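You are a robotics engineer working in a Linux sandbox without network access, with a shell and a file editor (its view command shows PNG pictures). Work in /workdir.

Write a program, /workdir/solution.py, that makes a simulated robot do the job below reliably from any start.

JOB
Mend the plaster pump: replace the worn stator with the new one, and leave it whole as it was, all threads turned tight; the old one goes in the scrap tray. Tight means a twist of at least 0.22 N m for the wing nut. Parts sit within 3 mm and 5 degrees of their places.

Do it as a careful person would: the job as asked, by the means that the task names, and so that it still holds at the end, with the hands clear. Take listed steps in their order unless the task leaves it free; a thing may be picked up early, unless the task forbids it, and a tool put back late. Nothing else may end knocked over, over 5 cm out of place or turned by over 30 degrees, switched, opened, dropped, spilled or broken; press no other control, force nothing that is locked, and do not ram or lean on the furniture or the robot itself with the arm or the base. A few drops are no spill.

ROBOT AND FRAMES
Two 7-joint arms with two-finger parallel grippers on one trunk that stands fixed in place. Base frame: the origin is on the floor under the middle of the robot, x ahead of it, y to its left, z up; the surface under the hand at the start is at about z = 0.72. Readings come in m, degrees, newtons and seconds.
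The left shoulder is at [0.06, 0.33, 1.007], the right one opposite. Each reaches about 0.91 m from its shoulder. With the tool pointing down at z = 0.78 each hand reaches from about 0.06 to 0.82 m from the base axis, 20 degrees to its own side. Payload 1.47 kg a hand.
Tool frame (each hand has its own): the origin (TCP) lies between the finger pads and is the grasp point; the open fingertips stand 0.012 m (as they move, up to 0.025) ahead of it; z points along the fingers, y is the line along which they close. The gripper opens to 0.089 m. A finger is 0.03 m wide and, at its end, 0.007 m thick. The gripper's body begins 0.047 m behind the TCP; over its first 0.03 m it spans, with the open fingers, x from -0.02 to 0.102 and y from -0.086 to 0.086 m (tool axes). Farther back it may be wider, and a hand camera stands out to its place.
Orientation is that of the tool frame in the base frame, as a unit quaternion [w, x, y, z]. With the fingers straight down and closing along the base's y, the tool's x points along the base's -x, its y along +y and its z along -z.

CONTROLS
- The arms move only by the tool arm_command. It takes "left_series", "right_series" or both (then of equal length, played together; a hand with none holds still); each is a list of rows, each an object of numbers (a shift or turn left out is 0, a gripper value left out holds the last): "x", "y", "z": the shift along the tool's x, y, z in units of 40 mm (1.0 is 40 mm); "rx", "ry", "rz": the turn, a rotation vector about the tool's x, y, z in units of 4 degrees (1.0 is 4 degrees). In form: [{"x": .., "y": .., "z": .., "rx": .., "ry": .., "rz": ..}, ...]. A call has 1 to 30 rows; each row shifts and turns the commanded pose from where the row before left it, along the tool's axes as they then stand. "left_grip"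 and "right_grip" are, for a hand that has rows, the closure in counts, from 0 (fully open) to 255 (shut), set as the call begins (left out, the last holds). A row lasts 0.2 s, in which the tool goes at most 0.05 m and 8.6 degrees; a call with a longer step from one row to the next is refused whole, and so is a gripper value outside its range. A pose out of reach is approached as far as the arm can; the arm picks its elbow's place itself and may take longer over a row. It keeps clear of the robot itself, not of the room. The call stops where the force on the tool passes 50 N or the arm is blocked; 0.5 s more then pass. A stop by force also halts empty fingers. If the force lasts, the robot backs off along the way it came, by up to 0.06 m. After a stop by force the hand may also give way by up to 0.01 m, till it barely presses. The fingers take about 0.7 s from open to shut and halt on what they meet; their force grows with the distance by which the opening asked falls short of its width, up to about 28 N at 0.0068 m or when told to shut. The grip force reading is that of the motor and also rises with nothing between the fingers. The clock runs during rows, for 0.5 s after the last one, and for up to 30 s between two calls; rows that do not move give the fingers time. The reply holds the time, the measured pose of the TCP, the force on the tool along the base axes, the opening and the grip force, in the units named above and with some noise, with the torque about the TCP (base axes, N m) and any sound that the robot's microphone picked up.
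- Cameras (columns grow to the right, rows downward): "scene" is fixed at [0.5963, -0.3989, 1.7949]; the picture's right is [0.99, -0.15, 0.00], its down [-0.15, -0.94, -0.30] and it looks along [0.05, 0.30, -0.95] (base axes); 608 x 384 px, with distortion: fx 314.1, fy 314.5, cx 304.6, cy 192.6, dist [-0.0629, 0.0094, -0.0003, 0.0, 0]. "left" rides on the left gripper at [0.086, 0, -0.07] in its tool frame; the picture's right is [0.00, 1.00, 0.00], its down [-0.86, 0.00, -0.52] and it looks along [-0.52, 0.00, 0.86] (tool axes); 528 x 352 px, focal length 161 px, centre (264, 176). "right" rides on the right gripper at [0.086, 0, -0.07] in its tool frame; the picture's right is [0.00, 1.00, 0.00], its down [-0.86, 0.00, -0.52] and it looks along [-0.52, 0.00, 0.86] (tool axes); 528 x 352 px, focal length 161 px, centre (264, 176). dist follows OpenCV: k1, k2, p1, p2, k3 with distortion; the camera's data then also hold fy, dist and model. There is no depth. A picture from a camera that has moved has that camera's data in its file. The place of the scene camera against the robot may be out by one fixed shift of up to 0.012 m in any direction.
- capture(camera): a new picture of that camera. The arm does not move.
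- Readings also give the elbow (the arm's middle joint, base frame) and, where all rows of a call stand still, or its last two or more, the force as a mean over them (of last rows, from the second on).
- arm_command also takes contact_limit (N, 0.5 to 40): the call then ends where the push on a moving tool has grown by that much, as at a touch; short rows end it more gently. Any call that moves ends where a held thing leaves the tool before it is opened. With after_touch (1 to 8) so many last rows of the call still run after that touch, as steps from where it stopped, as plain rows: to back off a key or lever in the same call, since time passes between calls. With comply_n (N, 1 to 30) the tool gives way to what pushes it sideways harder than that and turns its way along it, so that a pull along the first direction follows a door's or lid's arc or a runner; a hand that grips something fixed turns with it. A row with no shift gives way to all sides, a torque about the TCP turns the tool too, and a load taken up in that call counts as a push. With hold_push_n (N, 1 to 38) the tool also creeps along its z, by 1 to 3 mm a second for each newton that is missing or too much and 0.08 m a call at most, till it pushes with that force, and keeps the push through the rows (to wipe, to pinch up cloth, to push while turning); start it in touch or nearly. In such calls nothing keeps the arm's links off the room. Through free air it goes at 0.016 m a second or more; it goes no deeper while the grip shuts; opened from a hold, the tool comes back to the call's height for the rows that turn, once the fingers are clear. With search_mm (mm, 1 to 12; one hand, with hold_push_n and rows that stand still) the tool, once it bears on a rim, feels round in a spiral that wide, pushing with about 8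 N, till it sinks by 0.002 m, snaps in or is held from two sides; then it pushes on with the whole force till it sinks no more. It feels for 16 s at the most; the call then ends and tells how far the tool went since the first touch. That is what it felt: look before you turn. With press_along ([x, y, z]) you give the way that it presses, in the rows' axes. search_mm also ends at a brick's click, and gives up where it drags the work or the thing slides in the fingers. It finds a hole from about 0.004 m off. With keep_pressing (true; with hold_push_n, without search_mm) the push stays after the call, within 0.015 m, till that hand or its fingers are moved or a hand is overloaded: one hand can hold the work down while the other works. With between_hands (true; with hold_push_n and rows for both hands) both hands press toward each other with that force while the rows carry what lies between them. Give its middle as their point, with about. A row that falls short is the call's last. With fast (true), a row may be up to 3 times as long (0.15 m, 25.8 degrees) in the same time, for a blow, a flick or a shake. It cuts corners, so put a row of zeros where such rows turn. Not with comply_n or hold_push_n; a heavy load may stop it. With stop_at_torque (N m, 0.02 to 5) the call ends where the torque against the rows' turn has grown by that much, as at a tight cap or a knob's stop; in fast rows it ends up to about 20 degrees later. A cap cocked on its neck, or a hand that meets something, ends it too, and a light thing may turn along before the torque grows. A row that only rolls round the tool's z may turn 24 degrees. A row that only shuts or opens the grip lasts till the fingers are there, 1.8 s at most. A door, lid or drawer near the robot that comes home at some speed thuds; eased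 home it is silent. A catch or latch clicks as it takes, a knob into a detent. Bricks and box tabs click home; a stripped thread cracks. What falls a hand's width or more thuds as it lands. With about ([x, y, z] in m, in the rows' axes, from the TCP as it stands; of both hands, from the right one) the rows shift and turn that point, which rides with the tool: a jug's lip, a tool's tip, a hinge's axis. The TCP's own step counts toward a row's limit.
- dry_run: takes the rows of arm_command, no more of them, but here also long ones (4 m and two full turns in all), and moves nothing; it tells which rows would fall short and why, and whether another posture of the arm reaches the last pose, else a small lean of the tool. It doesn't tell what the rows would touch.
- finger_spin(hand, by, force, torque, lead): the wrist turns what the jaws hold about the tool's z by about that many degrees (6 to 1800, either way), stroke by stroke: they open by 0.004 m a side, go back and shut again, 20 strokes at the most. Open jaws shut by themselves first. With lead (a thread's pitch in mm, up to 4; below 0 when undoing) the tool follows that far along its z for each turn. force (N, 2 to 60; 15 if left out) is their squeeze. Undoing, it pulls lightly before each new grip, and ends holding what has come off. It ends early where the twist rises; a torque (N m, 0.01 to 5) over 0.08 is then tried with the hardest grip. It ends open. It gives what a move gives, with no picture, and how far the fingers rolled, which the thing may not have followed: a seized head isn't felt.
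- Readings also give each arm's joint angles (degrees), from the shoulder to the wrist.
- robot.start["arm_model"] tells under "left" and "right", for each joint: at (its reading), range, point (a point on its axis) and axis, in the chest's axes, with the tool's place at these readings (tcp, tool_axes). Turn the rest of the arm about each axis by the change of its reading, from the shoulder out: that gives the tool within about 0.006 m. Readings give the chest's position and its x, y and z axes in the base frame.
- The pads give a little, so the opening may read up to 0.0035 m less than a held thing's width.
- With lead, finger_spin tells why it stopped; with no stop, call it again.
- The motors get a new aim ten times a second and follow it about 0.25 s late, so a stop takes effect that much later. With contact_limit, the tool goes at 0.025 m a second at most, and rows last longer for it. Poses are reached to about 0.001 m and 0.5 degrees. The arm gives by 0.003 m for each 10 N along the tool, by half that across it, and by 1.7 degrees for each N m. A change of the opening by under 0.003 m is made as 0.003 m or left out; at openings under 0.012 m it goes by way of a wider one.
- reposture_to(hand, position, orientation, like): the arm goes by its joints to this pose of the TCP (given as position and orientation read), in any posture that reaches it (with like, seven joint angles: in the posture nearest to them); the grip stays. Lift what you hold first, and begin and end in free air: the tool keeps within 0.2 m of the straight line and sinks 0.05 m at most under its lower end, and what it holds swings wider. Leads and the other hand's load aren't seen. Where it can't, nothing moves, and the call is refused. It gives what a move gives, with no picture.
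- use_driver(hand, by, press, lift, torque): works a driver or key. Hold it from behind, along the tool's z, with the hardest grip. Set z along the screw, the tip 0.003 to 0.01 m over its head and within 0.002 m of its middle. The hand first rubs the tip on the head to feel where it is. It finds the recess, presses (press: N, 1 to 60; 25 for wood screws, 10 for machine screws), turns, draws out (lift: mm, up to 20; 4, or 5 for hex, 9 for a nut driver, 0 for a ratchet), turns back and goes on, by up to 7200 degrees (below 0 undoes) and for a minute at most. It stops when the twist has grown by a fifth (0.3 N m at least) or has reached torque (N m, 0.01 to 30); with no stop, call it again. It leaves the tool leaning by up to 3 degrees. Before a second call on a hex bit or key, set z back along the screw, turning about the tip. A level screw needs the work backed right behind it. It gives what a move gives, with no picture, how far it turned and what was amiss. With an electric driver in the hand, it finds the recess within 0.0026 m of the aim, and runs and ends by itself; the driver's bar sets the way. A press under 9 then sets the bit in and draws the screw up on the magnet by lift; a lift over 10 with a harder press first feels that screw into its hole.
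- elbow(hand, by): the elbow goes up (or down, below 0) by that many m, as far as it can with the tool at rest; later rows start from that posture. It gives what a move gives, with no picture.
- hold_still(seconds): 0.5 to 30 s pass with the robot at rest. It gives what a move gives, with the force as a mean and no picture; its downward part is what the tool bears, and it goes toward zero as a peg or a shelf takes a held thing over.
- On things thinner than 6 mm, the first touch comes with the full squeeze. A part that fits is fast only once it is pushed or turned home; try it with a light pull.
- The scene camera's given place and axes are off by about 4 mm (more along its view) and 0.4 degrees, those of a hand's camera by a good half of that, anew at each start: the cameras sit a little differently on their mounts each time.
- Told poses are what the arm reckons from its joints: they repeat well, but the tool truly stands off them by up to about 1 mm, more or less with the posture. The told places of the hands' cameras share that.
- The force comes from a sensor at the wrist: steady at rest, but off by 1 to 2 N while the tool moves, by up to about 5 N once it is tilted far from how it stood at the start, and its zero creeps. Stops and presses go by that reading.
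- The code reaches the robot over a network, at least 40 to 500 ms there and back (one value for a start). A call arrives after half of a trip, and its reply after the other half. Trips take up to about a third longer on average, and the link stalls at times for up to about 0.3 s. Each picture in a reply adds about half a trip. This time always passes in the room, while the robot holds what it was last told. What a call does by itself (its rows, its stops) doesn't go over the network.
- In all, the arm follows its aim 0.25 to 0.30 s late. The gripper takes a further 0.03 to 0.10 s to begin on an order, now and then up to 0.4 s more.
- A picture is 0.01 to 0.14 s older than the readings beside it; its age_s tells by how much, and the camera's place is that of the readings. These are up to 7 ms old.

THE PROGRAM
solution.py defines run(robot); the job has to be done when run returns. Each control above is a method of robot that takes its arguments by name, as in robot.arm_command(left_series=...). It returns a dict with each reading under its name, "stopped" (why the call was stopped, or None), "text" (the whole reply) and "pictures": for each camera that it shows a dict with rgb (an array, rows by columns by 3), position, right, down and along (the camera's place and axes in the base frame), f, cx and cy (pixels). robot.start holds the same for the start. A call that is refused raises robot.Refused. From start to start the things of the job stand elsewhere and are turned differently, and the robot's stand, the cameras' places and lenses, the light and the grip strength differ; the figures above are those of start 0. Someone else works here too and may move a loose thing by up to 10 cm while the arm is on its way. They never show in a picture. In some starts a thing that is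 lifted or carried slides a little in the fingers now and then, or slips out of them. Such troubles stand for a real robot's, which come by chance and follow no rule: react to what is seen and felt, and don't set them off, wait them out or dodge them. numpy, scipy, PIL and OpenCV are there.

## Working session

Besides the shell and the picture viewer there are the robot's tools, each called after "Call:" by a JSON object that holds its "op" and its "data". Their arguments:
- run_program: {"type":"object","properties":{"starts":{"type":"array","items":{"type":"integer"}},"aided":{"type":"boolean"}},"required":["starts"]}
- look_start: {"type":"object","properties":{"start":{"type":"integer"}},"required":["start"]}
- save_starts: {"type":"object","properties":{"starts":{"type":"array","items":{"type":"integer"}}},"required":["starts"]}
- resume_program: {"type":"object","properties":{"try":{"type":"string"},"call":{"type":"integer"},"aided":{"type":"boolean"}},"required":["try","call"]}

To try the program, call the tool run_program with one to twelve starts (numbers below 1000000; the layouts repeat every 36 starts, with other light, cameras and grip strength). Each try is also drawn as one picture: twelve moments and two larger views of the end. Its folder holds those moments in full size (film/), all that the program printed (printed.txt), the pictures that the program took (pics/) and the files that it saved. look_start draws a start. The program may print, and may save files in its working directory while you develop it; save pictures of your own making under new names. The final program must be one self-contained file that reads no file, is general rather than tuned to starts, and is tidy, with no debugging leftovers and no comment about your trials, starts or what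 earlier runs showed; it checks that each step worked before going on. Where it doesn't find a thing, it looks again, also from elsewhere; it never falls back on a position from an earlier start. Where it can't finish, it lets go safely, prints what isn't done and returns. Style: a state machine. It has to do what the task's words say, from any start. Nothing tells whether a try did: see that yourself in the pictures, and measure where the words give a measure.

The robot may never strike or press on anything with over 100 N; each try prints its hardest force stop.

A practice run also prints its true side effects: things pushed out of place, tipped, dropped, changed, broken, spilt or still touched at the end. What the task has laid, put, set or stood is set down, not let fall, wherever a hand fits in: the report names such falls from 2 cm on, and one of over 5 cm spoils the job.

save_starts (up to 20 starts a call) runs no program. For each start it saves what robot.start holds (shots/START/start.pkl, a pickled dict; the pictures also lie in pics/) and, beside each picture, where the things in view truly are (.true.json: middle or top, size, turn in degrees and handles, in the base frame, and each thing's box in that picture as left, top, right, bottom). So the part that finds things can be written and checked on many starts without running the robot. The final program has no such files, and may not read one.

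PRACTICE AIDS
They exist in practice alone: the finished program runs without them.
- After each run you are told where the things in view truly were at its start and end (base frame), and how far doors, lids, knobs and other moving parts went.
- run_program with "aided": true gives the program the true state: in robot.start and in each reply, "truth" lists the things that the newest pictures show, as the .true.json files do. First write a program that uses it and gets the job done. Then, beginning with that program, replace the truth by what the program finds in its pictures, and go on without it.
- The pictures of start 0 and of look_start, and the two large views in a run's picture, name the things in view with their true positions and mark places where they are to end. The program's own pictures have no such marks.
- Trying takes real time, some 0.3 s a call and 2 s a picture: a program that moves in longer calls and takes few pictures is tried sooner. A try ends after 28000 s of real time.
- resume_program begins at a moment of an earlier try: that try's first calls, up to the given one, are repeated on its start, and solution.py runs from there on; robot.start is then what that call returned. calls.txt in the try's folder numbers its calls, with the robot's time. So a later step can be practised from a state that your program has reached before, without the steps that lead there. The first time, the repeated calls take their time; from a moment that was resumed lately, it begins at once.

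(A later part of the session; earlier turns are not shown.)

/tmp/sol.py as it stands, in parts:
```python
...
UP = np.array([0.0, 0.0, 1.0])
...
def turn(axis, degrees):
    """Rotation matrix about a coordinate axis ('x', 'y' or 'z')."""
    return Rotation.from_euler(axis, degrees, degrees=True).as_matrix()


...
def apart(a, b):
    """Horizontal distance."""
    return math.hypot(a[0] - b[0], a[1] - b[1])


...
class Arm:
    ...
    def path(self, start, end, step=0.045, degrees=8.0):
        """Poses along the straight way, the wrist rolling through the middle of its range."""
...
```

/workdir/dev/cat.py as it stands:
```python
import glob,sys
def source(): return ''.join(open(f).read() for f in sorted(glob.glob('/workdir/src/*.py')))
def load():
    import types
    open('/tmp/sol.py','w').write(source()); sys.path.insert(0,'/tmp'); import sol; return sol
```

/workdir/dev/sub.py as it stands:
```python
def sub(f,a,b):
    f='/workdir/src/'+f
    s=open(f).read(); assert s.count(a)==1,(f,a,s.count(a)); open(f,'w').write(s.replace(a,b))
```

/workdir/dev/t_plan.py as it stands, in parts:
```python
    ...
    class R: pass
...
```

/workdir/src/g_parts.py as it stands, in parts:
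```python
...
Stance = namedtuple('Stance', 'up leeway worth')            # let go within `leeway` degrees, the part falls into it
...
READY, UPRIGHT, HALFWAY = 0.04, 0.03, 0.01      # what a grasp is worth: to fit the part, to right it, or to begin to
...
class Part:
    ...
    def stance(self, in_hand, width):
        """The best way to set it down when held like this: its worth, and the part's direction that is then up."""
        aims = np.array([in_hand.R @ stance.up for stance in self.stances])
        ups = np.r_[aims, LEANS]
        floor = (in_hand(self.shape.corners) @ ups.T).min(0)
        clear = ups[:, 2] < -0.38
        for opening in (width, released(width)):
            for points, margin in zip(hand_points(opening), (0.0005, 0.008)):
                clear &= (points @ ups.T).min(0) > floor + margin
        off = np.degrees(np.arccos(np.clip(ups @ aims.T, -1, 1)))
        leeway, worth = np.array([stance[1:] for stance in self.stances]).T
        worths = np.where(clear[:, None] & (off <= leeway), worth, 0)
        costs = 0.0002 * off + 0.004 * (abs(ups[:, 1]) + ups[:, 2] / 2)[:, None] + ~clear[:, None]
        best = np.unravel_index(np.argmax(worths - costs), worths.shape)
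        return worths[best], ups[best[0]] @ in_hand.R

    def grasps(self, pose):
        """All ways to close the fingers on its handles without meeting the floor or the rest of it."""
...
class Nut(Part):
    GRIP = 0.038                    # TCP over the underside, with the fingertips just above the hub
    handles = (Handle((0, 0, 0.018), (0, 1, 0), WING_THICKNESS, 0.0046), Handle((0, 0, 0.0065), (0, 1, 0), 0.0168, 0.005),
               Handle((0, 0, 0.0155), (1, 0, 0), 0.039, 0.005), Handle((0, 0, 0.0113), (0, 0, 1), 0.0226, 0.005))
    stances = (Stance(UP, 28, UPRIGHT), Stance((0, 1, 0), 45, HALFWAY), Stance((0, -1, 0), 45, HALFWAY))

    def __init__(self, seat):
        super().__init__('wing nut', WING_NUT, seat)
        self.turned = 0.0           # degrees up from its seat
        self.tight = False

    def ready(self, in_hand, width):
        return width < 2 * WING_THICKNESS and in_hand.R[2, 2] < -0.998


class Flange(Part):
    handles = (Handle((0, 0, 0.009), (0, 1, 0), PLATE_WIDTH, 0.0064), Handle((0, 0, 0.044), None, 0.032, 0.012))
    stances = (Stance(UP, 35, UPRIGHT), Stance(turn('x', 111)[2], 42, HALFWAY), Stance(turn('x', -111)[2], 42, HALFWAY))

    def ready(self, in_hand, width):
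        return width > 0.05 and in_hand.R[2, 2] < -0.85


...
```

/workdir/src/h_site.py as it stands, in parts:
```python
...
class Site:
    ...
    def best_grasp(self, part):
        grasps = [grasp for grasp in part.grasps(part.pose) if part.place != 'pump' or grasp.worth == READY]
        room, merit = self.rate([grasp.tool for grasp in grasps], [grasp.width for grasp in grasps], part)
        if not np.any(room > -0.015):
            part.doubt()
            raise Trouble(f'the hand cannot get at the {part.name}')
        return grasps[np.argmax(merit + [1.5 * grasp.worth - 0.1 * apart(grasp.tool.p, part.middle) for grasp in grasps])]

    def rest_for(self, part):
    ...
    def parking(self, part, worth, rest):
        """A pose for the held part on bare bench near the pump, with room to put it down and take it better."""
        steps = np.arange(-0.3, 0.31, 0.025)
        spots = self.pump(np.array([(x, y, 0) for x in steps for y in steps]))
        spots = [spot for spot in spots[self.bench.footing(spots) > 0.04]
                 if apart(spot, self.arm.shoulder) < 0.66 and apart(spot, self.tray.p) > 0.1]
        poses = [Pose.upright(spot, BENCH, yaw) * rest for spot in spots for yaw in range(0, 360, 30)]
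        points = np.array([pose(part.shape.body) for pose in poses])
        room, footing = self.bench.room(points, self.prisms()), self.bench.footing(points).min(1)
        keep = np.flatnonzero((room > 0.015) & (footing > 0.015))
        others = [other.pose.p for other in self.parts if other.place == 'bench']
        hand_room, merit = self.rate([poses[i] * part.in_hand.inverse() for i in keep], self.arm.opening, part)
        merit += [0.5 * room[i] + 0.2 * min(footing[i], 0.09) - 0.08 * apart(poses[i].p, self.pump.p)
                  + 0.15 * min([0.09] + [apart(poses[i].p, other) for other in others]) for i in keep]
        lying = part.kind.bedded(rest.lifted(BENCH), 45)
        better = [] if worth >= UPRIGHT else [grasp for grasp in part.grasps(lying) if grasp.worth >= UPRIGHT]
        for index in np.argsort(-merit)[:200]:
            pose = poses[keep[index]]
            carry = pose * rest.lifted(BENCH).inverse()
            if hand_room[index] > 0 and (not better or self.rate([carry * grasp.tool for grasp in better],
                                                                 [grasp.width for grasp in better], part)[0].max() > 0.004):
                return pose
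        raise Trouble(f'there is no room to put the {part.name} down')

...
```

```bash
cd /workdir; cat src/i_job.py; cat dev/wrap.py dev/build.py dev/t_plan.py dev/rl.py dev/lg.sh dev/ev.py
```

```text
# ---------------------------------------------------------------- the job

class Job:
    """The state machine: each state does one step, checks it and returns the next state."""

    SNUG, TIGHT = 0.12, 0.32        # N m
    MOST_TROUBLES = 15

    def __init__(self, robot):
        self.robot = robot
        self.arms = {hand: Arm(robot, hand) for hand in ('left', 'right')}
        self.arm = self.site = None
        self.views = [View(picture, None if camera == 'scene' else FULL_OPENING)
                      for camera, picture in robot.start['pictures'].items()]

    def run(self):
        state, troubles = self.find_pump, 0
        while state:
            try:
                state = state()
            except (Trouble, self.robot.Refused) as trouble:
                print(f'{state.__name__}: {trouble}')
                troubles += 1
                if state == self.give_up:
                    return
                state = self.give_up if isinstance(trouble, Impasse) or troubles > self.MOST_TROUBLES else self.recover

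    # -- getting to know the place

    def overview(self, arm, point):
        """Three views all round from high over a point."""
        spot = arm.shoulder + (point - arm.shoulder) * min(1.0, 0.56 / apart(point, arm.shoulder))
        arm.home(at_height(spot, 1.07))
        views = [arm.look()]
        for degrees in (-120, 240):
            arm.roll(degrees)
            views.append(arm.look())
        return views

    def find_pump(self):
        for guess in pump_candidates(self.views):
            arm, idle = (self.arms[hand] for hand in ('left', 'right')[::1 if guess.p[1] > 0 else -1])
            idle.stow()
            views = self.overview(arm, guess.p)
            pump = fit_pump(views, guess, arm.mount)
            if pump:
                self.arm, self.views, self.site = arm, views, Site(arm, pump)
                return self.survey
            arm.mount[:] = 0
        for arm in self.arms.values():
            arm.stow()
        self.views = [View(self.robot.capture(camera='scene')['pictures']['scene'])]
        for arm in self.arms.values():
            self.views += self.overview(arm, np.array([0.55, 0.3 * arm.side, BENCH]))
            arm.stow()
        raise Trouble('the pump was not found')

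    def survey(self):
        """Close views of the pump: its exact pose, its wings, and what stands round it."""
        arm, rough = self.arm, self.site.pump
        arm.move(tool_pose(at_height(rough.p, 0.955), arm.azimuth(rough.p) + 120))
        close = [arm.look()]
        for _ in range(2):
            arm.roll(-120)
            close.append(arm.look())
        views = self.views + close
        pump = refine(PUMP, rough, views, mount=arm.mount, reaches=(4, 3, 2.5, 2, 1.5, 1.5))[0]
        site = self.site = Site(arm, pump)
        for nut in site.nuts:
            poses = [nut.seat * Pose((0, 0, 0), turn('z', yaw)) for yaw in range(0, 180, 10)]
            nut.pose = refine(NUT, sweep(NUT, poses, close, 0, 1, site.prisms(nut))[0][1], close, (5,))[0]
        site.tray = find_tray([view.mask(site.prisms()) for view in views], pump.p, 0.35)
        spots = NEW_STATOR.spots(views, [], NEW_STATOR.grid(pump.p, 0.35), BENCH, site.prisms())
        fits = [fit for _, spot in spots for fit in NEW_STATOR.fits(views, spot, NEW_STATOR.rests[:1], site.prisms())]
        loose = [prism for nut in site.nuts for prism in NUT.placed(nut.pose)]
        if fits:
            site.new.pose = Pose.upright(max(fits, key=lambda fit: fit[0])[1](STATOR.middle), BENCH)
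            site.new.place = 'bench'
            loose += STATOR.placed(site.new.pose)
        site.bench = Bench(views, pump.p, site.prisms(), loose)
        return self.choose

    def choose(self):
        """The next step, from where the parts are."""
        site = self.site
        if not site.tray:
            return self.locate_tray
        if site.at('astray'):
            return self.retrieve
        if site.worn.place == 'pump':
            if any(nut.place == 'pump' for nut in site.nuts):
                return self.unscrew_nut
            if site.flange.place == 'pump':
                return self.lift_flange
        if site.worn.place != 'tray':
            return self.scrap_stator
        if site.new.place != 'pump':
            return self.fit_stator
        if site.flange.place != 'pump':
            return self.fit_flange
        if any(nut.place == 'pump' and nut.turned > 360 for nut in site.nuts):
            return self.run_nut_down
        if any(nut.place != 'pump' for nut in site.nuts):
            return self.start_nut
        if not all(nut.tight for nut in site.nuts):
            return self.tighten
        return self.inspect

    def locate_tray(self):
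        site = self.site
        for point in site.pump([(-0.2, 0, 0), (0, -0.2, 0), (0.2, 0, 0)]):
            site.tray = find_tray([view.mask(site.prisms()) for view in site.scan(point)], point, 0.35)
            if site.tray:
                return self.choose
        raise Impasse('the scrap tray is not to be found')

    # -- taking the pump apart

    def unscrew_nut(self):
        site, arm = self.site, self.arm
        nut = next(nut for nut in site.nuts if nut.place == 'pump')
        site.close_in(nut)
        limit = nut.turned + 2 * THREAD
        while nut.turned < limit:
            site.screw(nut, 180, 8 if nut.turned < 45 else 22.5)
            if nut.turned > THREAD:
                grasp, arm.carried = arm.aim, arm.opening
                nut.hold(arm.pose)
                if not arm.feel(0.012, step=0.002):
                    site.park(nut)
                    return self.choose
                nut.place = 'pump'
                arm.move(grasp, 0.002)
        raise Trouble('the nut does not come off')

    def lift_flange(self):
        self.site.pick(self.site.flange)
        self.site.park(self.site.flange)
        return self.choose

    def scrap_stator(self):
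        site, arm, worn = self.site, self.arm, self.site.worn
        site.pick(worn)
        rest = site.rest_for(worn)[1]
        for _ in range(3):
            spots = [site.tray((x, y, 0)) for x in (-0.018, 0, 0.018) for y in (-0.018, 0, 0.018)]
            poses = [Pose.upright(spot, TRAY_FLOOR, yaw) * rest for spot in spots for yaw in range(0, 360, 15)]
            merit = site.rate([pose * worn.in_hand.inverse() for pose in poses], arm.opening, worn)[1]
            pose = poses[np.argmax(merit - [0.3 * apart(pose(STATOR.middle), site.tray.p) for pose in poses])]
            site.travel(pose.lifted(0.1) * worn.in_hand.inverse(), exactly=False)
            if not site.update_tray([arm.look().mask(STATOR.placed(arm.pose * worn.in_hand))], 0.02):
                break
        site.put_down(worn, pose, 'tray')
        if not WORN_STATOR.confirm([arm.look()], pose, site.prisms(worn)):
            worn.pose = site.search(worn, site.scan(pose.p), pose.p, 0.2) or pose
            worn.place = 'tray' if site.in_tray(worn) else 'bench'
        return self.choose

    # -- putting it together

    def fit(self, part, height, push, reach_mm):
        if self.site.pick(part) and self.site.over_seat(part, height):
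            self.site.push_home(part, push, reach_mm)
        else:
            self.site.park(part)
        return self.choose

    def fit_stator(self):
        return self.fit(self.site.new, 0.105, 8, 5)

    def fit_flange(self):
        return self.fit(self.site.flange, 0.035, 6, 3)

    def start_nut(self):
        """Set a nut on its rod, give it half a turn and pull to feel that the thread has it."""
        site, arm = self.site, self.arm
        nut = next(nut for nut in site.nuts if nut.place != 'pump')
        if not site.pick(nut):
            site.park(nut)
            return self.choose
        rod = at_height(nut.seat.p, ROD_TOP)
        site.travel(tool_pose(rod + UP * (nut.GRIP + 0.022), arm.azimuth(rod) + 90))
        arm.feel(-0.017, 3)
        arm.wiggle_in(6, 4)
        arm.roll(-180, -PITCH / 2, per_row=8, axis=rod)
        if not arm.feel(0.006, step=0.002):
            raise Trouble('the nut did not take the thread')
        nut.turned = THREAD - 180
        site.let_go(nut, Pose.upright(rod, NUT_SEAT + PITCH * nut.turned / 360, heading_of(arm.aim)), 'pump')
        return self.choose

    def run_nut_down(self):
        """The first nut goes down to its old height, so that the flange stays level; the second till it bears."""
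        site, arm = self.site, self.arm
        nut = next(nut for nut in site.nuts if nut.place == 'pump' and nut.turned > 360)
        end = -THREAD / 2 if all(other.place == 'pump' for other in site.nuts) else 1
        site.close_in(nut)
        snags = 0
        while nut.turned > end:
            if site.screw(nut, -180, 22.5 if nut.turned > 500 else 8, stop_at_torque=self.SNUG):
                snags += 1
                if nut.turned < 360:
                    break
                if snags > 4:
                    raise Trouble('the nut runs stiffly')
        site.let_go(nut, nut.pose, 'pump')
        return self.choose

    def tighten(self):
        """Both nuts in turn, twice, since each one's pull bears on the other."""
        site, arm = self.site, self.arm
        for nut in site.nuts + site.nuts:
            site.close_in(nut)
            zero = arm.twist
            for _ in range(0 if nut.tight else 12):
                if site.screw(nut, -50, 2, stop_at_torque=self.TIGHT - 0.04):
                    break
            for _ in range(20):
                site.screw(nut, -2 if nut.tight else -3)
                arm.follow([arm.aim] * 2)
                if abs(arm.twist - zero) > self.TIGHT:
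                    break
            else:
                raise Trouble('the nut does not get tight')
            print(f'nut tightened to {abs(arm.twist - zero):.2f} N m')
            nut.tight = True
            site.let_go(nut, nut.pose, 'pump')
        return self.choose

    def inspect(self):
        site = self.site
        views = site.scan(site.pump.p)
        for part in site.nuts + [site.flange]:
            fit = part.kind.settle([part.pose], views, 0.003, site.prisms(part), (0, 1, 2, 5))
            if not fit or np.linalg.norm(fit[1].p - part.seat.p) > 0.003:
                print(f'the {part.name} was felt to be home, but the pictures do not confirm it')
        self.arm.stow()
        print('the pump is mended')
        return None

    # -- when things go wrong

    def recover(self):
        """Get the hand free and empty."""
        if not self.site or not self.site.bench:
            return self.find_pump
        site, arm = self.site, self.arm
        part = site.at('hand')
        rise = float(np.clip(0.97 - arm.aim.p[2], 0, 0.04))
        if part and not arm.lost_hold and not arm.feel(rise, 15, 0.005):
            site.park(part)
            return self.choose
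        if part:
            part.pose, part.place = arm.pose * part.in_hand, 'astray'
        arm.release()
        arm.back_off(rise)
        return self.choose

    def retrieve(self):
        """Find a part that was dropped or moved; unless it can be used as it lies, stand it on the bench."""
        site = self.site
        part = site.at('astray')
        site.find(part)
        opening = site.worn.place == 'pump'
        on_rod = part in site.nuts and part.stands and apart(part.pose.p, part.seat.p) < 0.003
        if on_rod and (opening or part.turned < THREAD):
            part.place = 'pump'
        elif part is site.worn:
            part.place = 'tray' if site.in_tray(part) else 'bench'
        elif part.stands and (part.shape.lowest(part.pose) < BENCH + 0.003 or not opening):
            part.place = 'bench'
        else:
            site.pick(part)
            site.park(part)
        return self.choose

    def give_up(self):
        site, arm = self.site, self.arm
        if not site:
            print('not done: the pump was not found')
            return None
        steps = [('worn stator in the tray', site.worn.place == 'tray'), ('new stator fitted', site.new.place == 'pump'),
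                 ('flange on', site.flange.place == 'pump'), ('nuts tight', all(nut.tight for nut in site.nuts))]
        print('not done:', ', '.join(step for step, done in steps if not done))
        if site.at('hand') and not arm.lost_hold:
            arm.feel(BENCH - arm.aim.p[2], step=0.005)
        arm.release()
        arm.feel(max(0.0, 0.98 - arm.aim.p[2]), 10, 0.005)
        return None


def run(robot):
    Job(robot).run()


# ======== development wrapper ========
import pickle as _pk, time as _time, traceback as _tb, sys as _sys
_real_run = run
DROP = __DROP__; MAXDROP = 4
class _Spy:
    def __init__(s, r):
        s.r = r; s.start = r.start; s.Refused = r.Refused; s.n = 0; s.log = open('log.txt', 'w'); s.pics = 0; s.clock = 0; s.dropped = set(); s.recs = []
    def _who(s):
        f = _sys._getframe(2); names = []
        while f:
            if f.f_code.co_name not in ('run', '_command', 'follow', '<module>', 'call', 'move'): names.append(f.f_code.co_name)
            if f.f_code.co_name == 'run': break
            f = f.f_back
        return '/'.join(names[::-1])
    def inject(s, name, k, who):
        site = s.job.site
        if not DROP or name != 'arm_command' or not who.endswith('travel') or not site or not site.at('hand') or 'retrieve' in who: return
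        key = [x for x in k if x.endswith('_series')][0]; rows = k[key]; part = site.at('hand'); tag = (id(part), site.worn.place == 'tray')
        if len(rows) < 9 or tag in s.dropped or len(s.dropped) >= MAXDROP: return
        rng = np.random.default_rng(int(abs(site.pump.p[0]) * 1e7) % 100000 + s.n)
        if rng.random() > DROP.get(part.name, 0): return
        s.dropped.add(tag); cut = int(rng.integers(2, len(rows) - 2)); g = key[:-6] + 'grip'
        wob = dict(ry=float(rng.uniform(-2, 2)), rx=float(rng.uniform(-1, 1)))
        s.r.arm_command(**{key: rows[:cut] + [wob]})
        s.r.arm_command(**{key: rows[cut:cut + 2], g: 0 if s.opening > 0.03 else 150})
        s.r.arm_command(**{key: [dict(z=-0.3, ry=-wob['ry'], rx=-wob['rx'])]})
        rep = s.r.arm_command(**{key: [{}] * 2, g: 255}); rep = dict(rep, stopped='INJECTED DROP'); print('inject', part.name, cut, len(rows))
        return rep
    def __getattr__(s, name):
        def call(**k):
            s.n += 1; who = s._who()
            rep = s.inject(name, k, who) or getattr(s.r, name)(**k)
            if name == 'capture':
                s.pics += 1
                pic = {c: dict(p, rgb=cv2.imencode('.png', np.asarray(p['rgb']))[1]) for c, p in rep['pictures'].items()}
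                _pk.dump({'pictures': pic, 'truth': rep.get('truth'), 'who': who, 'opening': s.opening, 'site': s.job.site and dict(pump=(s.job.site.pump.p, s.job.site.pump.R), tray=s.job.site.tray and (s.job.site.tray.p, s.job.site.tray.R), parts=[(p.place, p.pose.p, p.pose.R, p.in_hand and (p.in_hand.p, p.in_hand.R)) for p in s.job.site.parts]), 'mount': s.job.arms.get(k['camera'], s.job.arms['left']).mount.copy()}, open('p%03d.pkl' % s.n, 'wb'))
                print(s.n, who, 'PIC', file=s.log)
            else:
                h = k.get('hand') or ('left' if 'left_series' in k else 'right')
                if h + '_position' in rep:
                    s.clock = rep['clock']; s.opening = rep[h + '_opening']
                    w, x, y, z = rep[h + '_orientation']; P = Pose(rep[h + '_position'], Rotation.from_quat([x, y, z, w]).as_matrix())
                    ex = [l for l in rep['text'].split('\n') if l and not l.startswith(('clock', 'left_', 'right_', 'chest', 'stopped')) and 'allow a turn' not in l]
                    print(s.n, 't%.0f' % s.clock, who, 'r%d' % len(k.get(h + '_series', [])), rep[h + '_position'], 'h%.1f l%.0f' % (wrap(heading_of(P)), P.lean), 'F', rep[h + '_ft_force'], 'T%.2f' % rep[h + '_torque'][2], 'o%.4f' % s.opening,
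                          'J', [round(j) for j in rep[h + '_joint angles']], (rep.get('stopped') or '')[:170], ex or '', file=s.log)
                    s.recs.append((s.n, s.clock, who, P.p, P.R, s.opening, rep.get('truth')))
            T = {}
            for t in rep.get('truth') or []:
                if t['name'] in ('wing nut', 'outlet flange', 'worn stator', 'new stator', 'worm scrap'): T.setdefault(t['name'][:5], []).append((t.get('centre') or t.get('top'), t.get('yaw'), t.get('tilt')))
            ch = {k2: v for k2, v in T.items() if s.T.get(k2) != v}; s.T.update(T)
            if ch: print('      #', ch, file=s.log)
            s.log.flush()
            return rep
        return call
def run(robot):
    spy = _Spy(robot); spy.T = {}; spy.opening = 0.0888; t0 = _time.time()
    _pk.dump(robot.start, open('start.pkl', 'wb'))
    job = spy.job = Job(spy)
    import builtins
    def say(*a):
        builtins.print('[%d t%.0f]' % (spy.n, spy.clock), *a); builtins.print('!!!', *a, file=spy.log)
    globals()['print'] = lambda *a, **k: builtins.print(*a, **k) if k else say(*a)
    try:
        job.run()
    except Exception:
        builtins.print(_tb.format_exc()[-900:])
    _pk.dump(spy.recs, open('recs.pkl', 'wb'))
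    builtins.print('calls', spy.n, 'pics', spy.pics, 'clock', spy.clock, 'real %.0f' % (_time.time() - t0))
import sys; sys.path.insert(0,'/workdir/dev')
import cat
s=cat.source()
if len(sys.argv)>1: s+=open('/workdir/dev/wrap.py').read().replace('__DROP__',sys.argv[2] if len(sys.argv)>2 else '{}')
open('/workdir/solution.py','w').write(s); compile(s,'solution.py','exec'); print(len(s.split('\n')),'lines')
from t_search import *
import copy
def mk(run,n):
    s=site_of(run,n); s.bench=bench_of(run)
    class R: pass
    r=R(); r.start=pickle.load(open(f'/workdir/runs/{run}/start.pkl','rb')); s.arm=S.Arm(r,'left' if s.pump.p[1]>0 else 'right'); return s
def do(s,part,tag='',steps=4):
    for _ in range(steps):
        t0=time.time(); s.failed=[]
        try: g=s.best_grasp(part)
        except S.Trouble as e: print(tag,part.name,e); return
        room=s.rate([g.tool],[g.width],part)[0][0]; ih=g.tool.inverse()*part.pose
        txt='%s %s tilt %.0f: w %.3f worth %.2f lean %.0f roll %.0f room %.0f tcp %s'%(tag,part.name,np.degrees(np.arccos(np.clip(part.pose.R[2,2],-1,1))),g.width,g.worth,g.tool.lean,s.arm.roll_of(g.tool),room*1e3,(ih.inverse().p*1e3).round().astype(int))
        if g.worth==S.READY and _>0: print(txt,'%.1fs'%(time.time()-t0)); return
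        part.hold(g.tool); s.arm.opening=g.width; w,rest=s.rest_for(part)
        try: p=s.parking(part,w,rest)
        except S.Trouble as e: print(txt,e); return
        tool=p*part.in_hand.inverse()
        print(txt,'-> %.2f at'%w,np.round(s.pump.inverse()(p.p),2)[:2],'tilt %.0f lean %.0f side %.0f roll %.0f %.1fs'%(np.degrees(np.arccos(np.clip(p.R[2,2],-1,1))),tool.lean,np.degrees(np.arcsin(tool.R[2,1])),s.arm.roll_of(tool),time.time()-t0),flush=True)
        part.pose=part.kind.bedded(p,45); part.place='bench'
        if g.worth==S.READY: return
if __name__=='__main__':
    for run in sys.argv[1:]:
        s=mk(run,[n for n,w in pics(run) if not w.startswith(('find_pump','survey'))][0])
        for part in s.nuts+[s.flange,s.worn]: part.place='pump'; part.pose=part.seat if part not in s.nuts else part.seat*S.Pose((0,0,0),S.turn('z',40))
        for part in s.nuts+[s.flange,s.worn,s.new]: do(s,part,'nominal')
        s.worn.place='astray'
        for part,rots in ((s.nuts[0],[S.turn('x',90),S.turn('x',180)]),(s.flange,[S.turn('x',111),S.turn('x',180)]),(s.new,[S.turn('y',90)]),(s.worn,[S.turn('y',90)])):
            for rot in rots:
                for yaw in (0,100,220):
                    s2=copy.deepcopy(s); p2=s2.parts[s.parts.index(part)]
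                    p2.pose=S.Pose.upright(part.middle,0.72,yaw)*part.shape.resting(rot); p2.place='astray'; do(s2,p2,'y%d'%yaw,1 if part is s.worn else 4)
import sys; sys.path.insert(0,'/workdir/dev')
from t_fit import *
def pv(run,n,mount=True):
    r=pickle.load(open(f'/workdir/runs/{run}/p{n:03d}.pkl','rb')); c,p=list(r['pictures'].items())[0]; p=dict(p,rgb=cv2.imdecode(p['rgb'],1))
    op=r['opening']+(0.012 if 'measure' in r['who'] else 0)
    v=S.View(p,None if c=='scene' else op,r['mount'] if mount and c!='scene' else None); v.truth=r['truth']; v.who=r['who']; return v
def bgr(v): return v.rgb[:,:,::-1].astype(np.uint8)
def tru(v,name): return [t for t in v.truth if t['name']==name]
def site_of(run,n):
    r=pickle.load(open(f'/workdir/runs/{run}/p{n:03d}.pkl','rb'))['site']
    class A: pass
    s=S.Site(A(),S.Pose(*r['pump'])); s.tray=r['tray'] and S.Pose(*r['tray'])
    for part,(pl,p,R,ih) in zip(s.parts,r['parts']):
        part.place=pl; part.pose=S.Pose(p,R); part.in_hand=ih and S.Pose(*ih)
    return s
import glob
def pics(run):
    out=[]
    for f in sorted(glob.glob(f'/workdir/runs/{run}/p[0-9]*.pkl')): out.append((int(f.split('/')[-1][1:-4]),pickle.load(open(f,'rb'))['who']))
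    return sorted(out)
_B={}
def bench_of(run):
    if run not in _B:
        P=pics(run); ns=[n for n,w in P if w.startswith(('find_pump','survey'))][-6:]; nxt=[n for n,w in P if n>ns[-1]][0]
        s=site_of(run,nxt); s0=S.Site(s.arm,s.pump); s0.tray=s.tray; s0.new.pose,s0.new.place=s.new.pose,s.new.place
        m=pickle.load(open(f'/workdir/runs/{run}/p{nxt:03d}.pkl','rb'))['mount']; V=[pv(run,n) for n in ns]
        for v in V: v.remount(m)
        _B[run]=S.Bench(V,s.pump.p,s0.prisms(),s0.new.shape.placed(s0.new.pose)+[q for n in s0.nuts for q in S.Shape([S.Prism(S.circle(0.02),0,0.023)]).placed(n.seat)])
    return _B[run]
def scans(run):
    ns=[n for n,w in pics(run) if 'scan' in w]; return [ns[i:i+3] for i in range(0,len(ns)-2,3)]
#!/bin/bash
# lg.sh run from to
awk -v a=$2 -v b=$3 '/^[0-9]/{n=$1} n>=a&&n<=b' /workdir/runs/$1/log.txt | sed -E 's/stopped in row ([0-9]+) \([a-z]+ hand\): (.{25}).*/STOP\1 \2/; s/hover_over/ho/; s/close_in/ci/; s/travel/tr/; s/, /,/g' | if [ -z "$4" ]; then sed 's/J \[[^]]*\]//'; else cat; fi | cut -c1-230
import pickle,sys,glob,numpy as np
for d in sorted(glob.glob(f'/workdir/runs/{sys.argv[1]}_*')):
    try: recs=pickle.load(open(d+'/recs.pkl','rb'))
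    except Exception: continue
    last={}; held={}; out=[]
    for n,t,who,p,R,op,T in recs:
        for x in T or []:
            name=x['name']; c=np.array(x.get('centre') or x.get('top'))
            if name=='scrap tray': continue
            loc=R.T@(c-p); near=np.linalg.norm(loc)<0.07
            if name in('wing nut','wall box'):
                if name=='wing nut' and near and 0.003<op<0.006 and 'screw' not in who.split('/')[1:] :
                    if 'nut' in held and n-held['nut'][0]<4 and np.abs(loc-held['nut'][1]).max()>0.0025: out.append(f'{n} {who[-25:]} SLIDE nut {np.round((loc-held["nut"][1])*1e3)} tilt {x["tilt"]}')
                    held['nut']=(n,loc)
                elif not near:
                    L=last.setdefault(name,[])
                    if L and min(np.linalg.norm(c-q) for q in L)>0.01 and name=='wing nut' and n>3: out.append(f'{n} {who[-25:]} nut seen at {c} tilt {x["tilt"]}')
                if name=='wing nut': last.setdefault(name,[]).append(c)
                continue
            grip=near and op<0.066 and op>0.04 and name in('outlet flange','worn stator','new stator') and 'nut' not in who.split('/')[0] and 'tighten' not in who
            if grip:
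                if name in held and n-held[name][0]<4 and np.abs(loc-held[name][1]).max()>0.0025 and 'take' not in who: out.append(f'{n} {who[-25:]} SLIDE {name} {np.round((loc-held[name][1])*1e3)} tilt {x["tilt"]}')
                held[name]=(n,loc)
            elif name in last and np.linalg.norm(c-last[name][1])>0.006 and not (near and name in held and n-held[name][0]<4): out.append(f'{last[name][0]}-{n} {who[-30:]} MOVED {name} {last[name][1]}->{c} tilt {x.get("tilt")}')
            last[name]=(n,c)
    print(d.split('/')[-1],*out[:int(sys.argv[2]) if len(sys.argv)>2 else 6],sep='\n   ')
```

```bash
cd /workdir; cat > /tmp/e.py <<'EOF'
import sys; sys.path.insert(0,'/workdir/dev')
from sub import sub
sub('g_parts.py',"worths = np.where(clear[:, None] & (off <= leeway), worth, 0)","worths = np.where(clear[:, None] & (off <= leeway), worth, -HALFWAY)")
sub('g_parts.py',"    stances = (Stance(UP, 28, UPRIGHT), Stance((0, 1, 0), 45, HALFWAY), Stance((0, -1, 0), 45, HALFWAY))",
"    stances = (Stance(UP, 28, UPRIGHT), Stance((0, 1, 0), 45, HALFWAY), Stance((0, -1, 0), 45, HALFWAY),\n               Stance(-UP, 20, 0))")
sub('g_parts.py',"    stances = (Stance(UP, 35, UPRIGHT), Stance(turn('x', 111)[2], 42, HALFWAY), Stance(turn('x', -111)[2], 42, HALFWAY))",
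"    stances = (Stance(UP, 35, UPRIGHT), Stance(turn('x', 111)[2], 42, HALFWAY),\n               Stance(turn('x', -111)[2], 42, HALFWAY), Stance(-UP, 20, 0))")
sub('h_site.py',"if grasp.worth >= UPRIGHT]","if grasp.worth > worth]")
sub('h_site.py',"""        return grasps[np.argmax(merit + [1.5 * grasp.worth - 0.1 * apart(grasp.tool.p, part.middle) for grasp in grasps])]
""","""        merit += [1.5 * worth - 0.1 * apart(tool.p, part.middle) - 0.01 * abs(tool.R[2, 1]) for tool, _, worth in grasps]
        return grasps[np.argmax(merit)]
""")
EOF
python3 /tmp/e.py; cd dev; OMP_NUM_THREADS=1 timeout 500 python3 t_plan.py 019_start13 2>&1 | cut -c1-200
```

```text
nominal wing nut tilt 0: w 0.004 worth 0.04 lean 0 roll -28 room 19 tcp [ 0  0 38] -> 0.03 at [ 0.05 -0.12] tilt 0 lean 0 side 0 roll -97 0.9s
nominal wing nut tilt 0: w 0.004 worth 0.04 lean 0 roll -18 room 19 tcp [ 0  0 38] -> 0.03 at [-0.02 -0.17] tilt 0 lean 0 side 0 roll 20 0.8s
nominal flange tilt 0: w 0.062 worth 0.04 lean 0 roll -63 room 25 tcp [ 0  0 23] -> 0.03 at [ 0.12 -0.17] tilt 0 lean 0 side -0 roll 2 0.5s
nominal worn stator tilt 0: w 0.050 worth 0.04 lean 15 roll -48 room 21 tcp [ 0  0 85] -> 0.03 at [-0.13 -0.2 ] tilt 0 lean 15 side -0 roll -5 0.7s
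nominal new stator tilt 0: w 0.050 worth 0.04 lean 15 roll -3 room 23 tcp [ 0  0 85] -> 0.03 at [-0.23  0.1 ] tilt 0 lean 15 side -0 roll -9 0.6s
y0 wing nut tilt 90: w 0.039 worth 0.03 lean 0 roll -96 room 20 tcp [ 0 19 16] -> 0.03 at [-0.12 -0.2 ] tilt 25 lean 65 side 0 roll 102 0.4s
y0 wing nut tilt 0: w 0.004 worth 0.04 lean 0 roll 10 room 40 tcp [ 0  0 38] 0.0s
y100 wing nut tilt 90: w 0.023 worth 0.01 lean 0 roll -87 room 21 tcp [ 0 20 11] -> 0.01 at [ 0.05 -0.11] tilt 90 lean 0 side 0 roll 143 0.7s
y100 wing nut tilt 90: w 0.039 worth 0.03 lean 0 roll -126 room 20 tcp [ 0 19 16] -> 0.03 at [-0.12 -0.2 ] tilt 25 lean 65 side -0 roll 102 0.4s
y100 wing nut tilt 0: w 0.004 worth 0.04 lean 0 roll 10 room 40 tcp [ 0  0 38] 0.0s
y220 wing nut tilt 90: w 0.039 worth 0.03 lean 0 roll 123 room 23 tcp [ 0 19 16] -> 0.03 at [-0.12 -0.2 ] tilt 25 lean 65 side -0 roll 102 0.4s
y220 wing nut tilt 0: w 0.004 worth 0.04 lean 0 roll 10 room 40 tcp [ 0  0 38] 0.0s
y0 wing nut tilt 180: w 0.039 worth 0.00 lean 0 roll -97 room 19 tcp [ 0  0 -3] -> 0.00 at [ 0.05 -0.12] tilt 180 lean 0 side 0 roll -37 0.7s
y0 wing nut tilt 180: w 0.039 worth 0.01 lean 45 roll -37 room 22 tcp [ 0 -7 -6] -> 0.01 at [-0.08 -0.12] tilt 130 lean 5 side 0 roll 100 0.7s
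y0 wing nut tilt 90: w 0.039 worth 0.03 lean 0 roll -78 room 34 tcp [  0 -19  16] -> 0.03 at [-0.12 -0.2 ] tilt 25 lean 65 side 0 roll 102 0.4s
y0 wing nut tilt 0: w 0.004 worth 0.04 lean 0 roll 10 room 40 tcp [ 0  0 38] 0.0s
y100 wing nut tilt 180: w 0.039 worth 0.01 lean 45 roll 3 room 19 tcp [ 0 -7 -6] -> 0.01 at [-0.08 -0.12] tilt 130 lean 5 side 0 roll 100 0.6s
y100 wing nut tilt 90: w 0.039 worth 0.03 lean 0 roll -78 room 34 tcp [  0 -19  16] -> 0.03 at [-0.12 -0.2 ] tilt 25 lean 65 side -0 roll 102 0.4s
y100 wing nut tilt 0: w 0.004 worth 0.04 lean 0 roll 10 room 40 tcp [ 0  0 38] 0.0s
y220 wing nut tilt 180: w 0.039 worth 0.01 lean 45 roll -57 room 22 tcp [ 0  7 -6] -> 0.01 at [-0.08 -0.12] tilt 130 lean 5 side -0 roll 100 0.6s
y220 wing nut tilt 90: w 0.039 worth 0.03 lean 0 roll -78 room 34 tcp [ 0 19 16] -> 0.03 at [-0.12 -0.2 ] tilt 25 lean 65 side 0 roll 102 0.4s
y220 wing nut tilt 0: w 0.004 worth 0.04 lean 0 roll 10 room 40 tcp [ 0  0 38] 0.0s
y0 flange tilt 111: w 0.032 worth 0.03 lean 15 roll -86 room 14 tcp [ 0 12 43] -> 0.03 at [ 0.14 -0.17] tilt 31 lean 65 side 0 roll -56 0.3s
y0 flange tilt 0: w 0.062 worth 0.04 lean 0 roll 34 room 35 tcp [ 0  0 23] 0.1s
y100 flange tilt 111: w 0.032 worth 0.03 lean 15 roll 12 room 36 tcp [ 0 12 43] -> 0.03 at [ 0.14 -0.17] tilt 31 lean 65 side -0 roll -56 0.3s
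y100 flange tilt 0: w 0.062 worth 0.04 lean 0 roll 34 room 35 tcp [ 0  0 23] 0.1s
y220 flange tilt 111: w 0.032 worth 0.03 lean 15 roll 131 room 24 tcp [ 0 12 43] -> 0.03 at [ 0.14 -0.17] tilt 31 lean 65 side 0 roll -56 0.3s
y220 flange tilt 0: w 0.062 worth 0.04 lean 0 roll 34 room 35 tcp [ 0  0 23] 0.1s
y0 flange tilt 180: w 0.062 worth 0.01 lean 0 roll 2 room 37 tcp [ 0  0 -5] -> 0.01 at [ 0.16 -0.16] tilt 140 lean 40 side 40 roll 4 0.4s
y0 flange tilt 111: w 0.032 worth 0.03 lean 15 roll -83 room 14 tcp [ 0 12 43] -> 0.03 at [ 0.14 -0.17] tilt 31 lean 65 side -0 roll -56 0.3s
y0 flange tilt 0: w 0.062 worth 0.04 lean 0 roll 34 room 35 tcp [ 0  0 23] 0.1s
y100 flange tilt 180: w 0.062 worth 0.01 lean 0 roll -78 room 40 tcp [ 0  0 -5] -> 0.01 at [ 0.14 -0.18] tilt 140 lean 40 side -40 roll 34 0.4s
y100 flange tilt 111: w 0.032 worth 0.03 lean 15 roll 121 room 24 tcp [ 0 12 43] -> 0.03 at [ 0.14 -0.17] tilt 31 lean 65 side 0 roll -56 0.3s
y100 flange tilt 0: w 0.062 worth 0.04 lean 0 roll 34 room 35 tcp [ 0  0 23] 0.1s
y220 flange tilt 180: w 0.062 worth 0.01 lean 0 roll 42 room 39 tcp [ 0  0 -5] -> 0.01 at [ 0.14 -0.18] tilt 140 lean 40 side -40 roll 34 0.4s
y220 flange tilt 111: w 0.032 worth 0.03 lean 15 roll 121 room 24 tcp [ 0 12 43] -> 0.03 at [ 0.14 -0.17] tilt 31 lean 65 side 0 roll -56 0.4s
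y220 flange tilt 0: w 0.062 worth 0.04 lean 0 roll 34 room 35 tcp [ 0  0 23] 0.1s
y0 new stator tilt 90: w 0.050 worth 0.03 lean 33 roll -41 room 10 tcp [-9 -1 23] -> 0.03 at [-0.1  -0.22] tilt 0 lean 60 side -0 roll -59 0.4s
y0 new stator tilt 0: w 0.050 worth 0.04 lean 0 roll -0 room 40 tcp [ 0  0 85] 0.2s
y100 new stator tilt 90: w 0.050 worth 0.03 lean 33 roll 63 room 12 tcp [-9 -1 23] -> 0.03 at [-0.1  -0.22] tilt 0 lean 60 side 0 roll -59 0.4s
y100 new stator tilt 0: w 0.050 worth 0.04 lean 0 roll -0 room 40 tcp [ 0  0 85] 0.2s
y220 new stator tilt 90: w 0.050 worth 0.03 lean 30 roll 1 room 21 tcp [-4  0 77] -> 0.03 at [-0.1 -0.2] tilt 0 lean 60 side 0 roll -76 0.4s
y220 new stator tilt 0: w 0.050 worth 0.04 lean 0 roll -2 room 40 tcp [ 0  0 85] 0.2s
y0 worn stator tilt 90: w 0.050 worth 0.03 lean 0 roll -20 room 21 tcp [ 0  0 50] -> 0.03 at [-0.1  -0.21] tilt 90 lean 0 side -0 roll 128 0.5s
y100 worn stator tilt 90: w 0.050 worth 0.03 lean 0 roll 80 room 25 tcp [ 0  0 50] -> 0.03 at [-0.1  -0.21] tilt 90 lean 0 side -0 roll 128 0.5s
y220 worn stator tilt 90: w 0.050 worth 0.03 lean 0 roll 20 room 30 tcp [ 0  0 50] -> 0.03 at [-0.1  -0.21] tilt 90 lean 0 side 0 roll -52 0.5s
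```

```bash
cd /workdir; python3 dev/build.py; awk 'length>120{print FILENAME": "FNR": "length}' src/*.py; python3 -m pyflakes solution.py 2>&1 | head; grep -n "FLIP\|\.scrap\b\|kind\.middle" src/*.py
```

```text
1688 lines
src/d_find.py: 174: 122
src/d_find.py: 195: 122
src/g_parts.py: 67: 124
src/g_parts.py: 95: 122
src/h_site.py: 61: 121
src/h_site.py: 89: 124
src/i_job.py: 282: 121
python3.13: No module named pyflakes
```

```bash
cd /workdir; python3 dev/build.py dev
```

```text
1758 lines
```

Call:
{"op": "run_program", "data": {"starts": [18,19,20,21,22,24,25,26], "aided": true}}

```text
start 18: the program ran to its end; ended at 798 s after 300 calls; force stops 0; side effects: none; picture: runs/020_start18/film.png
truly, at the start (base frame, m): new stator middle [0.693, 0.398, 0.77], turned 23.0 degrees; outlet flange middle [0.615, 0.265, 0.869], turned 0.0 degrees; wing nut middle [0.557, 0.265, 0.867], turned 0.0 degrees; wing nut middle [0.673, 0.265, 0.867], turned 0.0 degrees; worn stator middle [0.615, 0.265, 0.796], turned 0.0 degrees; worm scrap top [0.398, 0.183, 0.724], turned -8.0 degrees; pump leaflet middle [0.546, 0.56, 0.853], turned -1.0 degrees; scrap tray middle [0.398, 0.183, 0.737], turned -8.0 degrees
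truly, at the end (base frame, m): new stator middle [0.614, 0.265, 0.796], turned 112.0 degrees; outlet flange middle [0.616, 0.265, 0.869], turned 0.0 degrees; wing nut middle [0.557, 0.265, 0.867], turned 40.0 degrees; wing nut middle [0.673, 0.265, 0.867], turned 48.0 degrees; worn stator middle [0.397, 0.185, 0.774], turned -30.0 degrees; worm scrap top [0.398, 0.183, 0.724], turned -8.0 degrees
[254 t715] nut tightened to 0.35 N m
[273 t747] nut tightened to 0.33 N m
[281 t762] nut tightened to 0.39 N m
[289 t777] nut tightened to 0.44 N m
[300 t798] the pump is mended
calls 300 pics 24 clock 798.0 real 977

start 19: the program ran to its end; ended at 709 s after 299 calls; force stops 0; side effects: none; picture: runs/020_start19/film.png
truly, at the start (base frame, m): new stator middle [0.797, -0.113, 0.77], turned -42.0 degrees; outlet flange middle [0.658, -0.141, 0.869], turned -45.0 degrees; wing nut middle [0.617, -0.1, 0.867], turned -45.0 degrees; wing nut middle [0.699, -0.182, 0.867], turned -45.0 degrees; worn stator middle [0.658, -0.141, 0.796], turned -45.0 degrees; worm scrap top [0.495, -0.001, 0.724], turned -44.0 degrees; scrap tray middle [0.495, -0.001, 0.737], turned -44.0 degrees
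truly, at the end (base frame, m): new stator middle [0.658, -0.14, 0.796], turned -73.0 degrees; outlet flange middle [0.657, -0.141, 0.869], turned -45.0 degrees; wing nut middle [0.617, -0.1, 0.867], turned 63.0 degrees; wing nut middle [0.699, -0.182, 0.867], turned 81.0 degrees; worn stator middle [0.492, 0.0, 0.774], turned 15.0 degrees; worm scrap top [0.495, -0.001, 0.724], turned -44.0 degrees; caulking gun trigger middle [0.405, 0.616, 0.845], turned to -0.0 degrees (shut 0.0, open 24.0)
truly, parts that move: caulking gun trigger turns from 0 (shut) to 24 (open) degrees: -0 at the start, -0 to -0 on the way, -0 at the end
[261 t651] nut tightened to 0.40 N m
[272 t668] nut tightened to 0.35 N m
[280 t680] nut tightened to 0.48 N m
[288 t692] nut tightened to 0.39 N m
[299 t709] the pump is mended
calls 299 pics 25 clock 708.8 real 915

start 20: the program ran to its end; ended at 792 s after 301 calls; force stops 0; side effects: none; picture: runs/020_start20/film.png
truly, at the start (base frame, m): new stator middle [0.627, -0.291, 0.77], turned 11.0 degrees; outlet flange middle [0.658, -0.141, 0.869], turned -45.0 degrees; wing nut middle [0.617, -0.1, 0.867], turned -45.0 degrees; wing nut middle [0.699, -0.182, 0.867], turned -45.0 degrees; worn stator middle [0.658, -0.141, 0.796], turned -45.0 degrees; worm scrap top [0.465, -0.025, 0.724], turned -38.0 degrees; scrap tray middle [0.465, -0.025, 0.737], turned -38.0 degrees
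truly, at the end (base frame, m): new stator middle [0.659, -0.141, 0.796], turned 40.0 degrees; outlet flange middle [0.658, -0.141, 0.869], turned -45.0 degrees; wing nut middle [0.617, -0.1, 0.867], turned 65.0 degrees; wing nut middle [0.699, -0.182, 0.867], turned 72.0 degrees; worn stator middle [0.464, -0.019, 0.774], turned 15.0 degrees; worm scrap top [0.465, -0.025, 0.724], turned -38.0 degrees; caulking gun trigger middle [0.405, 0.616, 0.845], turned to -0.0 degrees (shut 0.0, open 24.0)
truly, parts that move: caulking gun trigger turns from 0 (shut) to 24 (open) degrees: -0 at the start, -0 to -0 on the way, -0 at the end
[257 t715] nut tightened to 0.39 N m
[274 t743] nut tightened to 0.39 N m
[282 t758] nut tightened to 0.45 N m
[290 t772] nut tightened to 0.35 N m
[301 t792] the pump is mended
calls 301 pics 24 clock 792.3 real 976

start 21: the program ran to its end; ended at 825 s after 297 calls; force stops 0; side effects: none; picture: runs/020_start21/film.png
truly, at the start (base frame, m): new stator middle [0.686, 0.382, 0.77], turned -123.0 degrees; outlet flange middle [0.615, 0.265, 0.869], turned 0.0 degrees; wing nut middle [0.557, 0.265, 0.867], turned 0.0 degrees; wing nut middle [0.673, 0.265, 0.867], turned 0.0 degrees; worn stator middle [0.615, 0.265, 0.796], turned 0.0 degrees; worm scrap top [0.411, 0.155, 0.724], turned 29.0 degrees; pump leaflet middle [0.598, 0.664, 0.853], turned 1.0 degrees; scrap tray middle [0.411, 0.155, 0.737], turned 29.0 degrees
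truly, at the end (base frame, m): new stator middle [0.615, 0.265, 0.796], turned -137.0 degrees; outlet flange middle [0.615, 0.265, 0.869], turned 0.0 degrees; wing nut middle [0.557, 0.265, 0.867], turned 35.0 degrees; wing nut middle [0.673, 0.265, 0.867], turned 59.0 degrees; worn stator middle [0.407, 0.158, 0.774], turned -31.0 degrees; worm scrap top [0.411, 0.155, 0.724], turned 29.0 degrees
[257 t747] nut tightened to 0.43 N m
[270 t772] nut tightened to 0.35 N m
[278 t788] nut tightened to 0.37 N m
[286 t804] nut tightened to 0.39 N m
[297 t825] the pump is mended
calls 297 pics 24 clock 824.9 real 948

start 22: the program ran to its end; ended at 793 s after 312 calls; force stops 0; side effects: none; picture: runs/020_start22/film.png
truly, at the start (base frame, m): new stator middle [0.566, 0.336, 0.77], turned -59.0 degrees; outlet flange middle [0.515, 0.465, 0.869], turned 0.0 degrees; wing nut middle [0.457, 0.465, 0.867], turned 0.0 degrees; wing nut middle [0.573, 0.465, 0.867], turned 0.0 degrees; worn stator middle [0.515, 0.465, 0.796], turned 0.0 degrees; worm scrap top [0.327, 0.542, 0.724], turned -11.0 degrees; scrap tray middle [0.327, 0.542, 0.737], turned -11.0 degrees
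truly, at the end (base frame, m): new stator middle [0.515, 0.466, 0.796], turned -44.0 degrees; outlet flange middle [0.516, 0.465, 0.869], turned 0.0 degrees; wing nut middle [0.457, 0.465, 0.867], turned 67.0 degrees; wing nut middle [0.573, 0.465, 0.867], turned 69.0 degrees; worn stator middle [0.326, 0.544, 0.774], turned 30.0 degrees; worm scrap top [0.327, 0.542, 0.724], turned -11.0 degrees
[51 t151] unscrew_nut: the part slipped out of the fingers
[264 t716] nut tightened to 0.35 N m
[283 t745] nut tightened to 0.42 N m
[291 t758] nut tightened to 0.50 N m
[301 t775] nut tightened to 0.34 N m
[312 t792] the pump is mended
calls 312 pics 27 clock 792.4 real 956

start 24: the program ran to its end; ended at 756 s after 300 calls; force stops 0; side effects: none; picture: runs/020_start24/film.png
truly, at the start (base frame, m): new stator middle [0.539, 0.359, 0.77], turned 114.0 degrees; outlet flange middle [0.515, 0.465, 0.869], turned 0.0 degrees; wing nut middle [0.457, 0.465, 0.867], turned 0.0 degrees; wing nut middle [0.573, 0.465, 0.867], turned 0.0 degrees; worn stator middle [0.515, 0.465, 0.796], turned 0.0 degrees; worm scrap top [0.275, 0.469, 0.724], turned -3.0 degrees; scrap tray middle [0.275, 0.469, 0.737], turned -3.0 degrees; pump leaflet middle [0.574, 0.739, 0.853], turned 17.0 degrees
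truly, at the end (base frame, m): new stator middle [0.515, 0.464, 0.796], turned 145.0 degrees; outlet flange middle [0.514, 0.466, 0.869], turned 0.0 degrees; wing nut middle [0.457, 0.465, 0.867], turned 61.0 degrees; wing nut middle [0.573, 0.465, 0.867], turned 77.0 degrees; worn stator middle [0.269, 0.468, 0.774], turned 15.0 degrees; worm scrap top [0.275, 0.469, 0.724], turned -3.0 degrees
[258 t686] nut tightened to 0.38 N m
[273 t710] nut tightened to 0.40 N m
[281 t724] nut tightened to 0.44 N m
[289 t737] nut tightened to 0.37 N m
[300 t756] the pump is mended
calls 300 pics 25 clock 755.5 real 912

start 25: the program ran to its end; ended at 516 s after 211 calls; force stops 0; side effects: none; picture: runs/020_start25/film.png
truly, at the start (base frame, m): new stator middle [0.785, -0.08, 0.77], turned -2.0 degrees; outlet flange middle [0.658, -0.141, 0.869], turned -45.0 degrees; wing nut middle [0.617, -0.1, 0.867], turned -45.0 degrees; wing nut middle [0.699, -0.182, 0.867], turned -45.0 degrees; worn stator middle [0.658, -0.141, 0.796], turned -45.0 degrees; worm scrap top [0.598, 0.067, 0.724], turned -57.0 degrees; scrap tray middle [0.598, 0.067, 0.737], turned -57.0 degrees
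truly, at the end (base frame, m): new stator middle [0.785, -0.08, 0.77], turned -2.0 degrees; outlet flange middle [0.463, -0.124, 0.747], turned 82.0 degrees; wing nut middle [0.588, -0.212, 0.731], turned -29.0 degrees; wing nut middle [0.711, -0.3, 0.731], turned -30.0 degrees; worn stator middle [0.658, -0.141, 0.796], turned -45.0 degrees; worm scrap top [0.598, 0.067, 0.724], turned -57.0 degrees; scrap tray middle [0.598, 0.067, 0.737], turned -57.0 degrees; caulking gun trigger middle [0.405, 0.616, 0.845], turned to -0.0 degrees (shut 0.0, open 24.0)
truly, parts that move: caulking gun trigger turns from 0 (shut) to 24 (open) degrees: -0 at the start, -0 to -0 on the way, -0 at the end
[44 t126] unscrew_nut: the part slipped out of the fingers
[58 t169] retrieve: the fingers met something on the way to the wing nut
[129 t363] lift_flange: the flange found no footing
[135 t373] recover: the flange found no footing
[141 t383] recover: the flange found no footing
[147 t395] recover: the flange found no footing
[153 t407] recover: the flange found no footing
[159 t419] recover: the flange found no footing
[165 t430] recover: the flange found no footing
[171 t440] recover: the flange found no footing
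[177 t450] recover: the flange found no footing
[183 t460] recover: the flange found no footing
[189 t469] recover: the flange found no footing
[195 t479] recover: the flange found no footing
[201 t490] recover: the flange found no footing
[207 t503] recover: the flange found no footing
[207 t503] not done: worn stator in the tray, new stator fitted, flange on, nuts tight
calls 211 pics 29 clock 515.6 real 678

start 26: the program ran to its end; ended at 412 s after 183 calls; force stops 0; side effects: none; picture: runs/020_start26/film.png
truly, at the start (base frame, m): new stator middle [0.655, 0.031, 0.77], turned 135.0 degrees; outlet flange middle [0.615, 0.215, 0.869], turned 0.0 degrees; wing nut middle [0.557, 0.215, 0.867], turned 0.0 degrees; wing nut middle [0.673, 0.215, 0.867], turned 0.0 degrees; worn stator middle [0.615, 0.215, 0.796], turned 0.0 degrees; worm scrap top [0.392, 0.251, 0.724], turned -5.0 degrees; scrap tray middle [0.392, 0.251, 0.737], turned -5.0 degrees; pump leaflet middle [0.661, 0.568, 0.853], turned -5.0 degrees
truly, at the end (base frame, m): new stator middle [0.591, -0.009, 0.77], turned 122.0 degrees; outlet flange middle [0.489, 0.091, 0.747], turned 0.0 degrees; wing nut middle [0.614, 0.341, 0.731], turned 60.0 degrees; wing nut middle [0.715, 0.367, 0.731], turned 0.0 degrees; worn stator middle [0.392, 0.253, 0.774], turned -1.0 degrees; worm scrap top [0.392, 0.251, 0.724], turned -5.0 degrees; socket cover middle [0.895, 0.17, 0.727], turned 0.0 degrees; scrap tray middle [0.392, 0.251, 0.737], turned -5.0 degrees; switch rocker middle [0.895, 0.26, 0.727], turned 0.0 degrees; wall box middle [0.99, 0.175, 0.743], turned 0.0 degrees
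[132 t328] fit_stator: the part slipped out of the fingers
[153 t380] retrieve: the arm does not get there
[155 t382] recover: the arm does not get there
[157 t384] recover: the arm does not get there
[159 t386] recover: the arm does not get there
[161 t388] recover: the arm does not get there
[163 t389] recover: the arm does not get there
[165 t391] recover: the arm does not get there
[167 t393] recover: the arm does not get there
[169 t395] recover: the arm does not get there
[171 t397] recover: the arm does not get there
[173 t399] recover: the arm does not get there
[175 t400] recover: the arm does not get there
[177 t402] recover: the arm does not get there
[179 t404] recover: the arm does not get there
[181 t406] recover: the arm does not get there
[181 t406] not done: new stator fitted, flange on, nuts tight
[183 t412] give_up: the arm does not get there
calls 183 pics 18 clock 411.7 real 507
```

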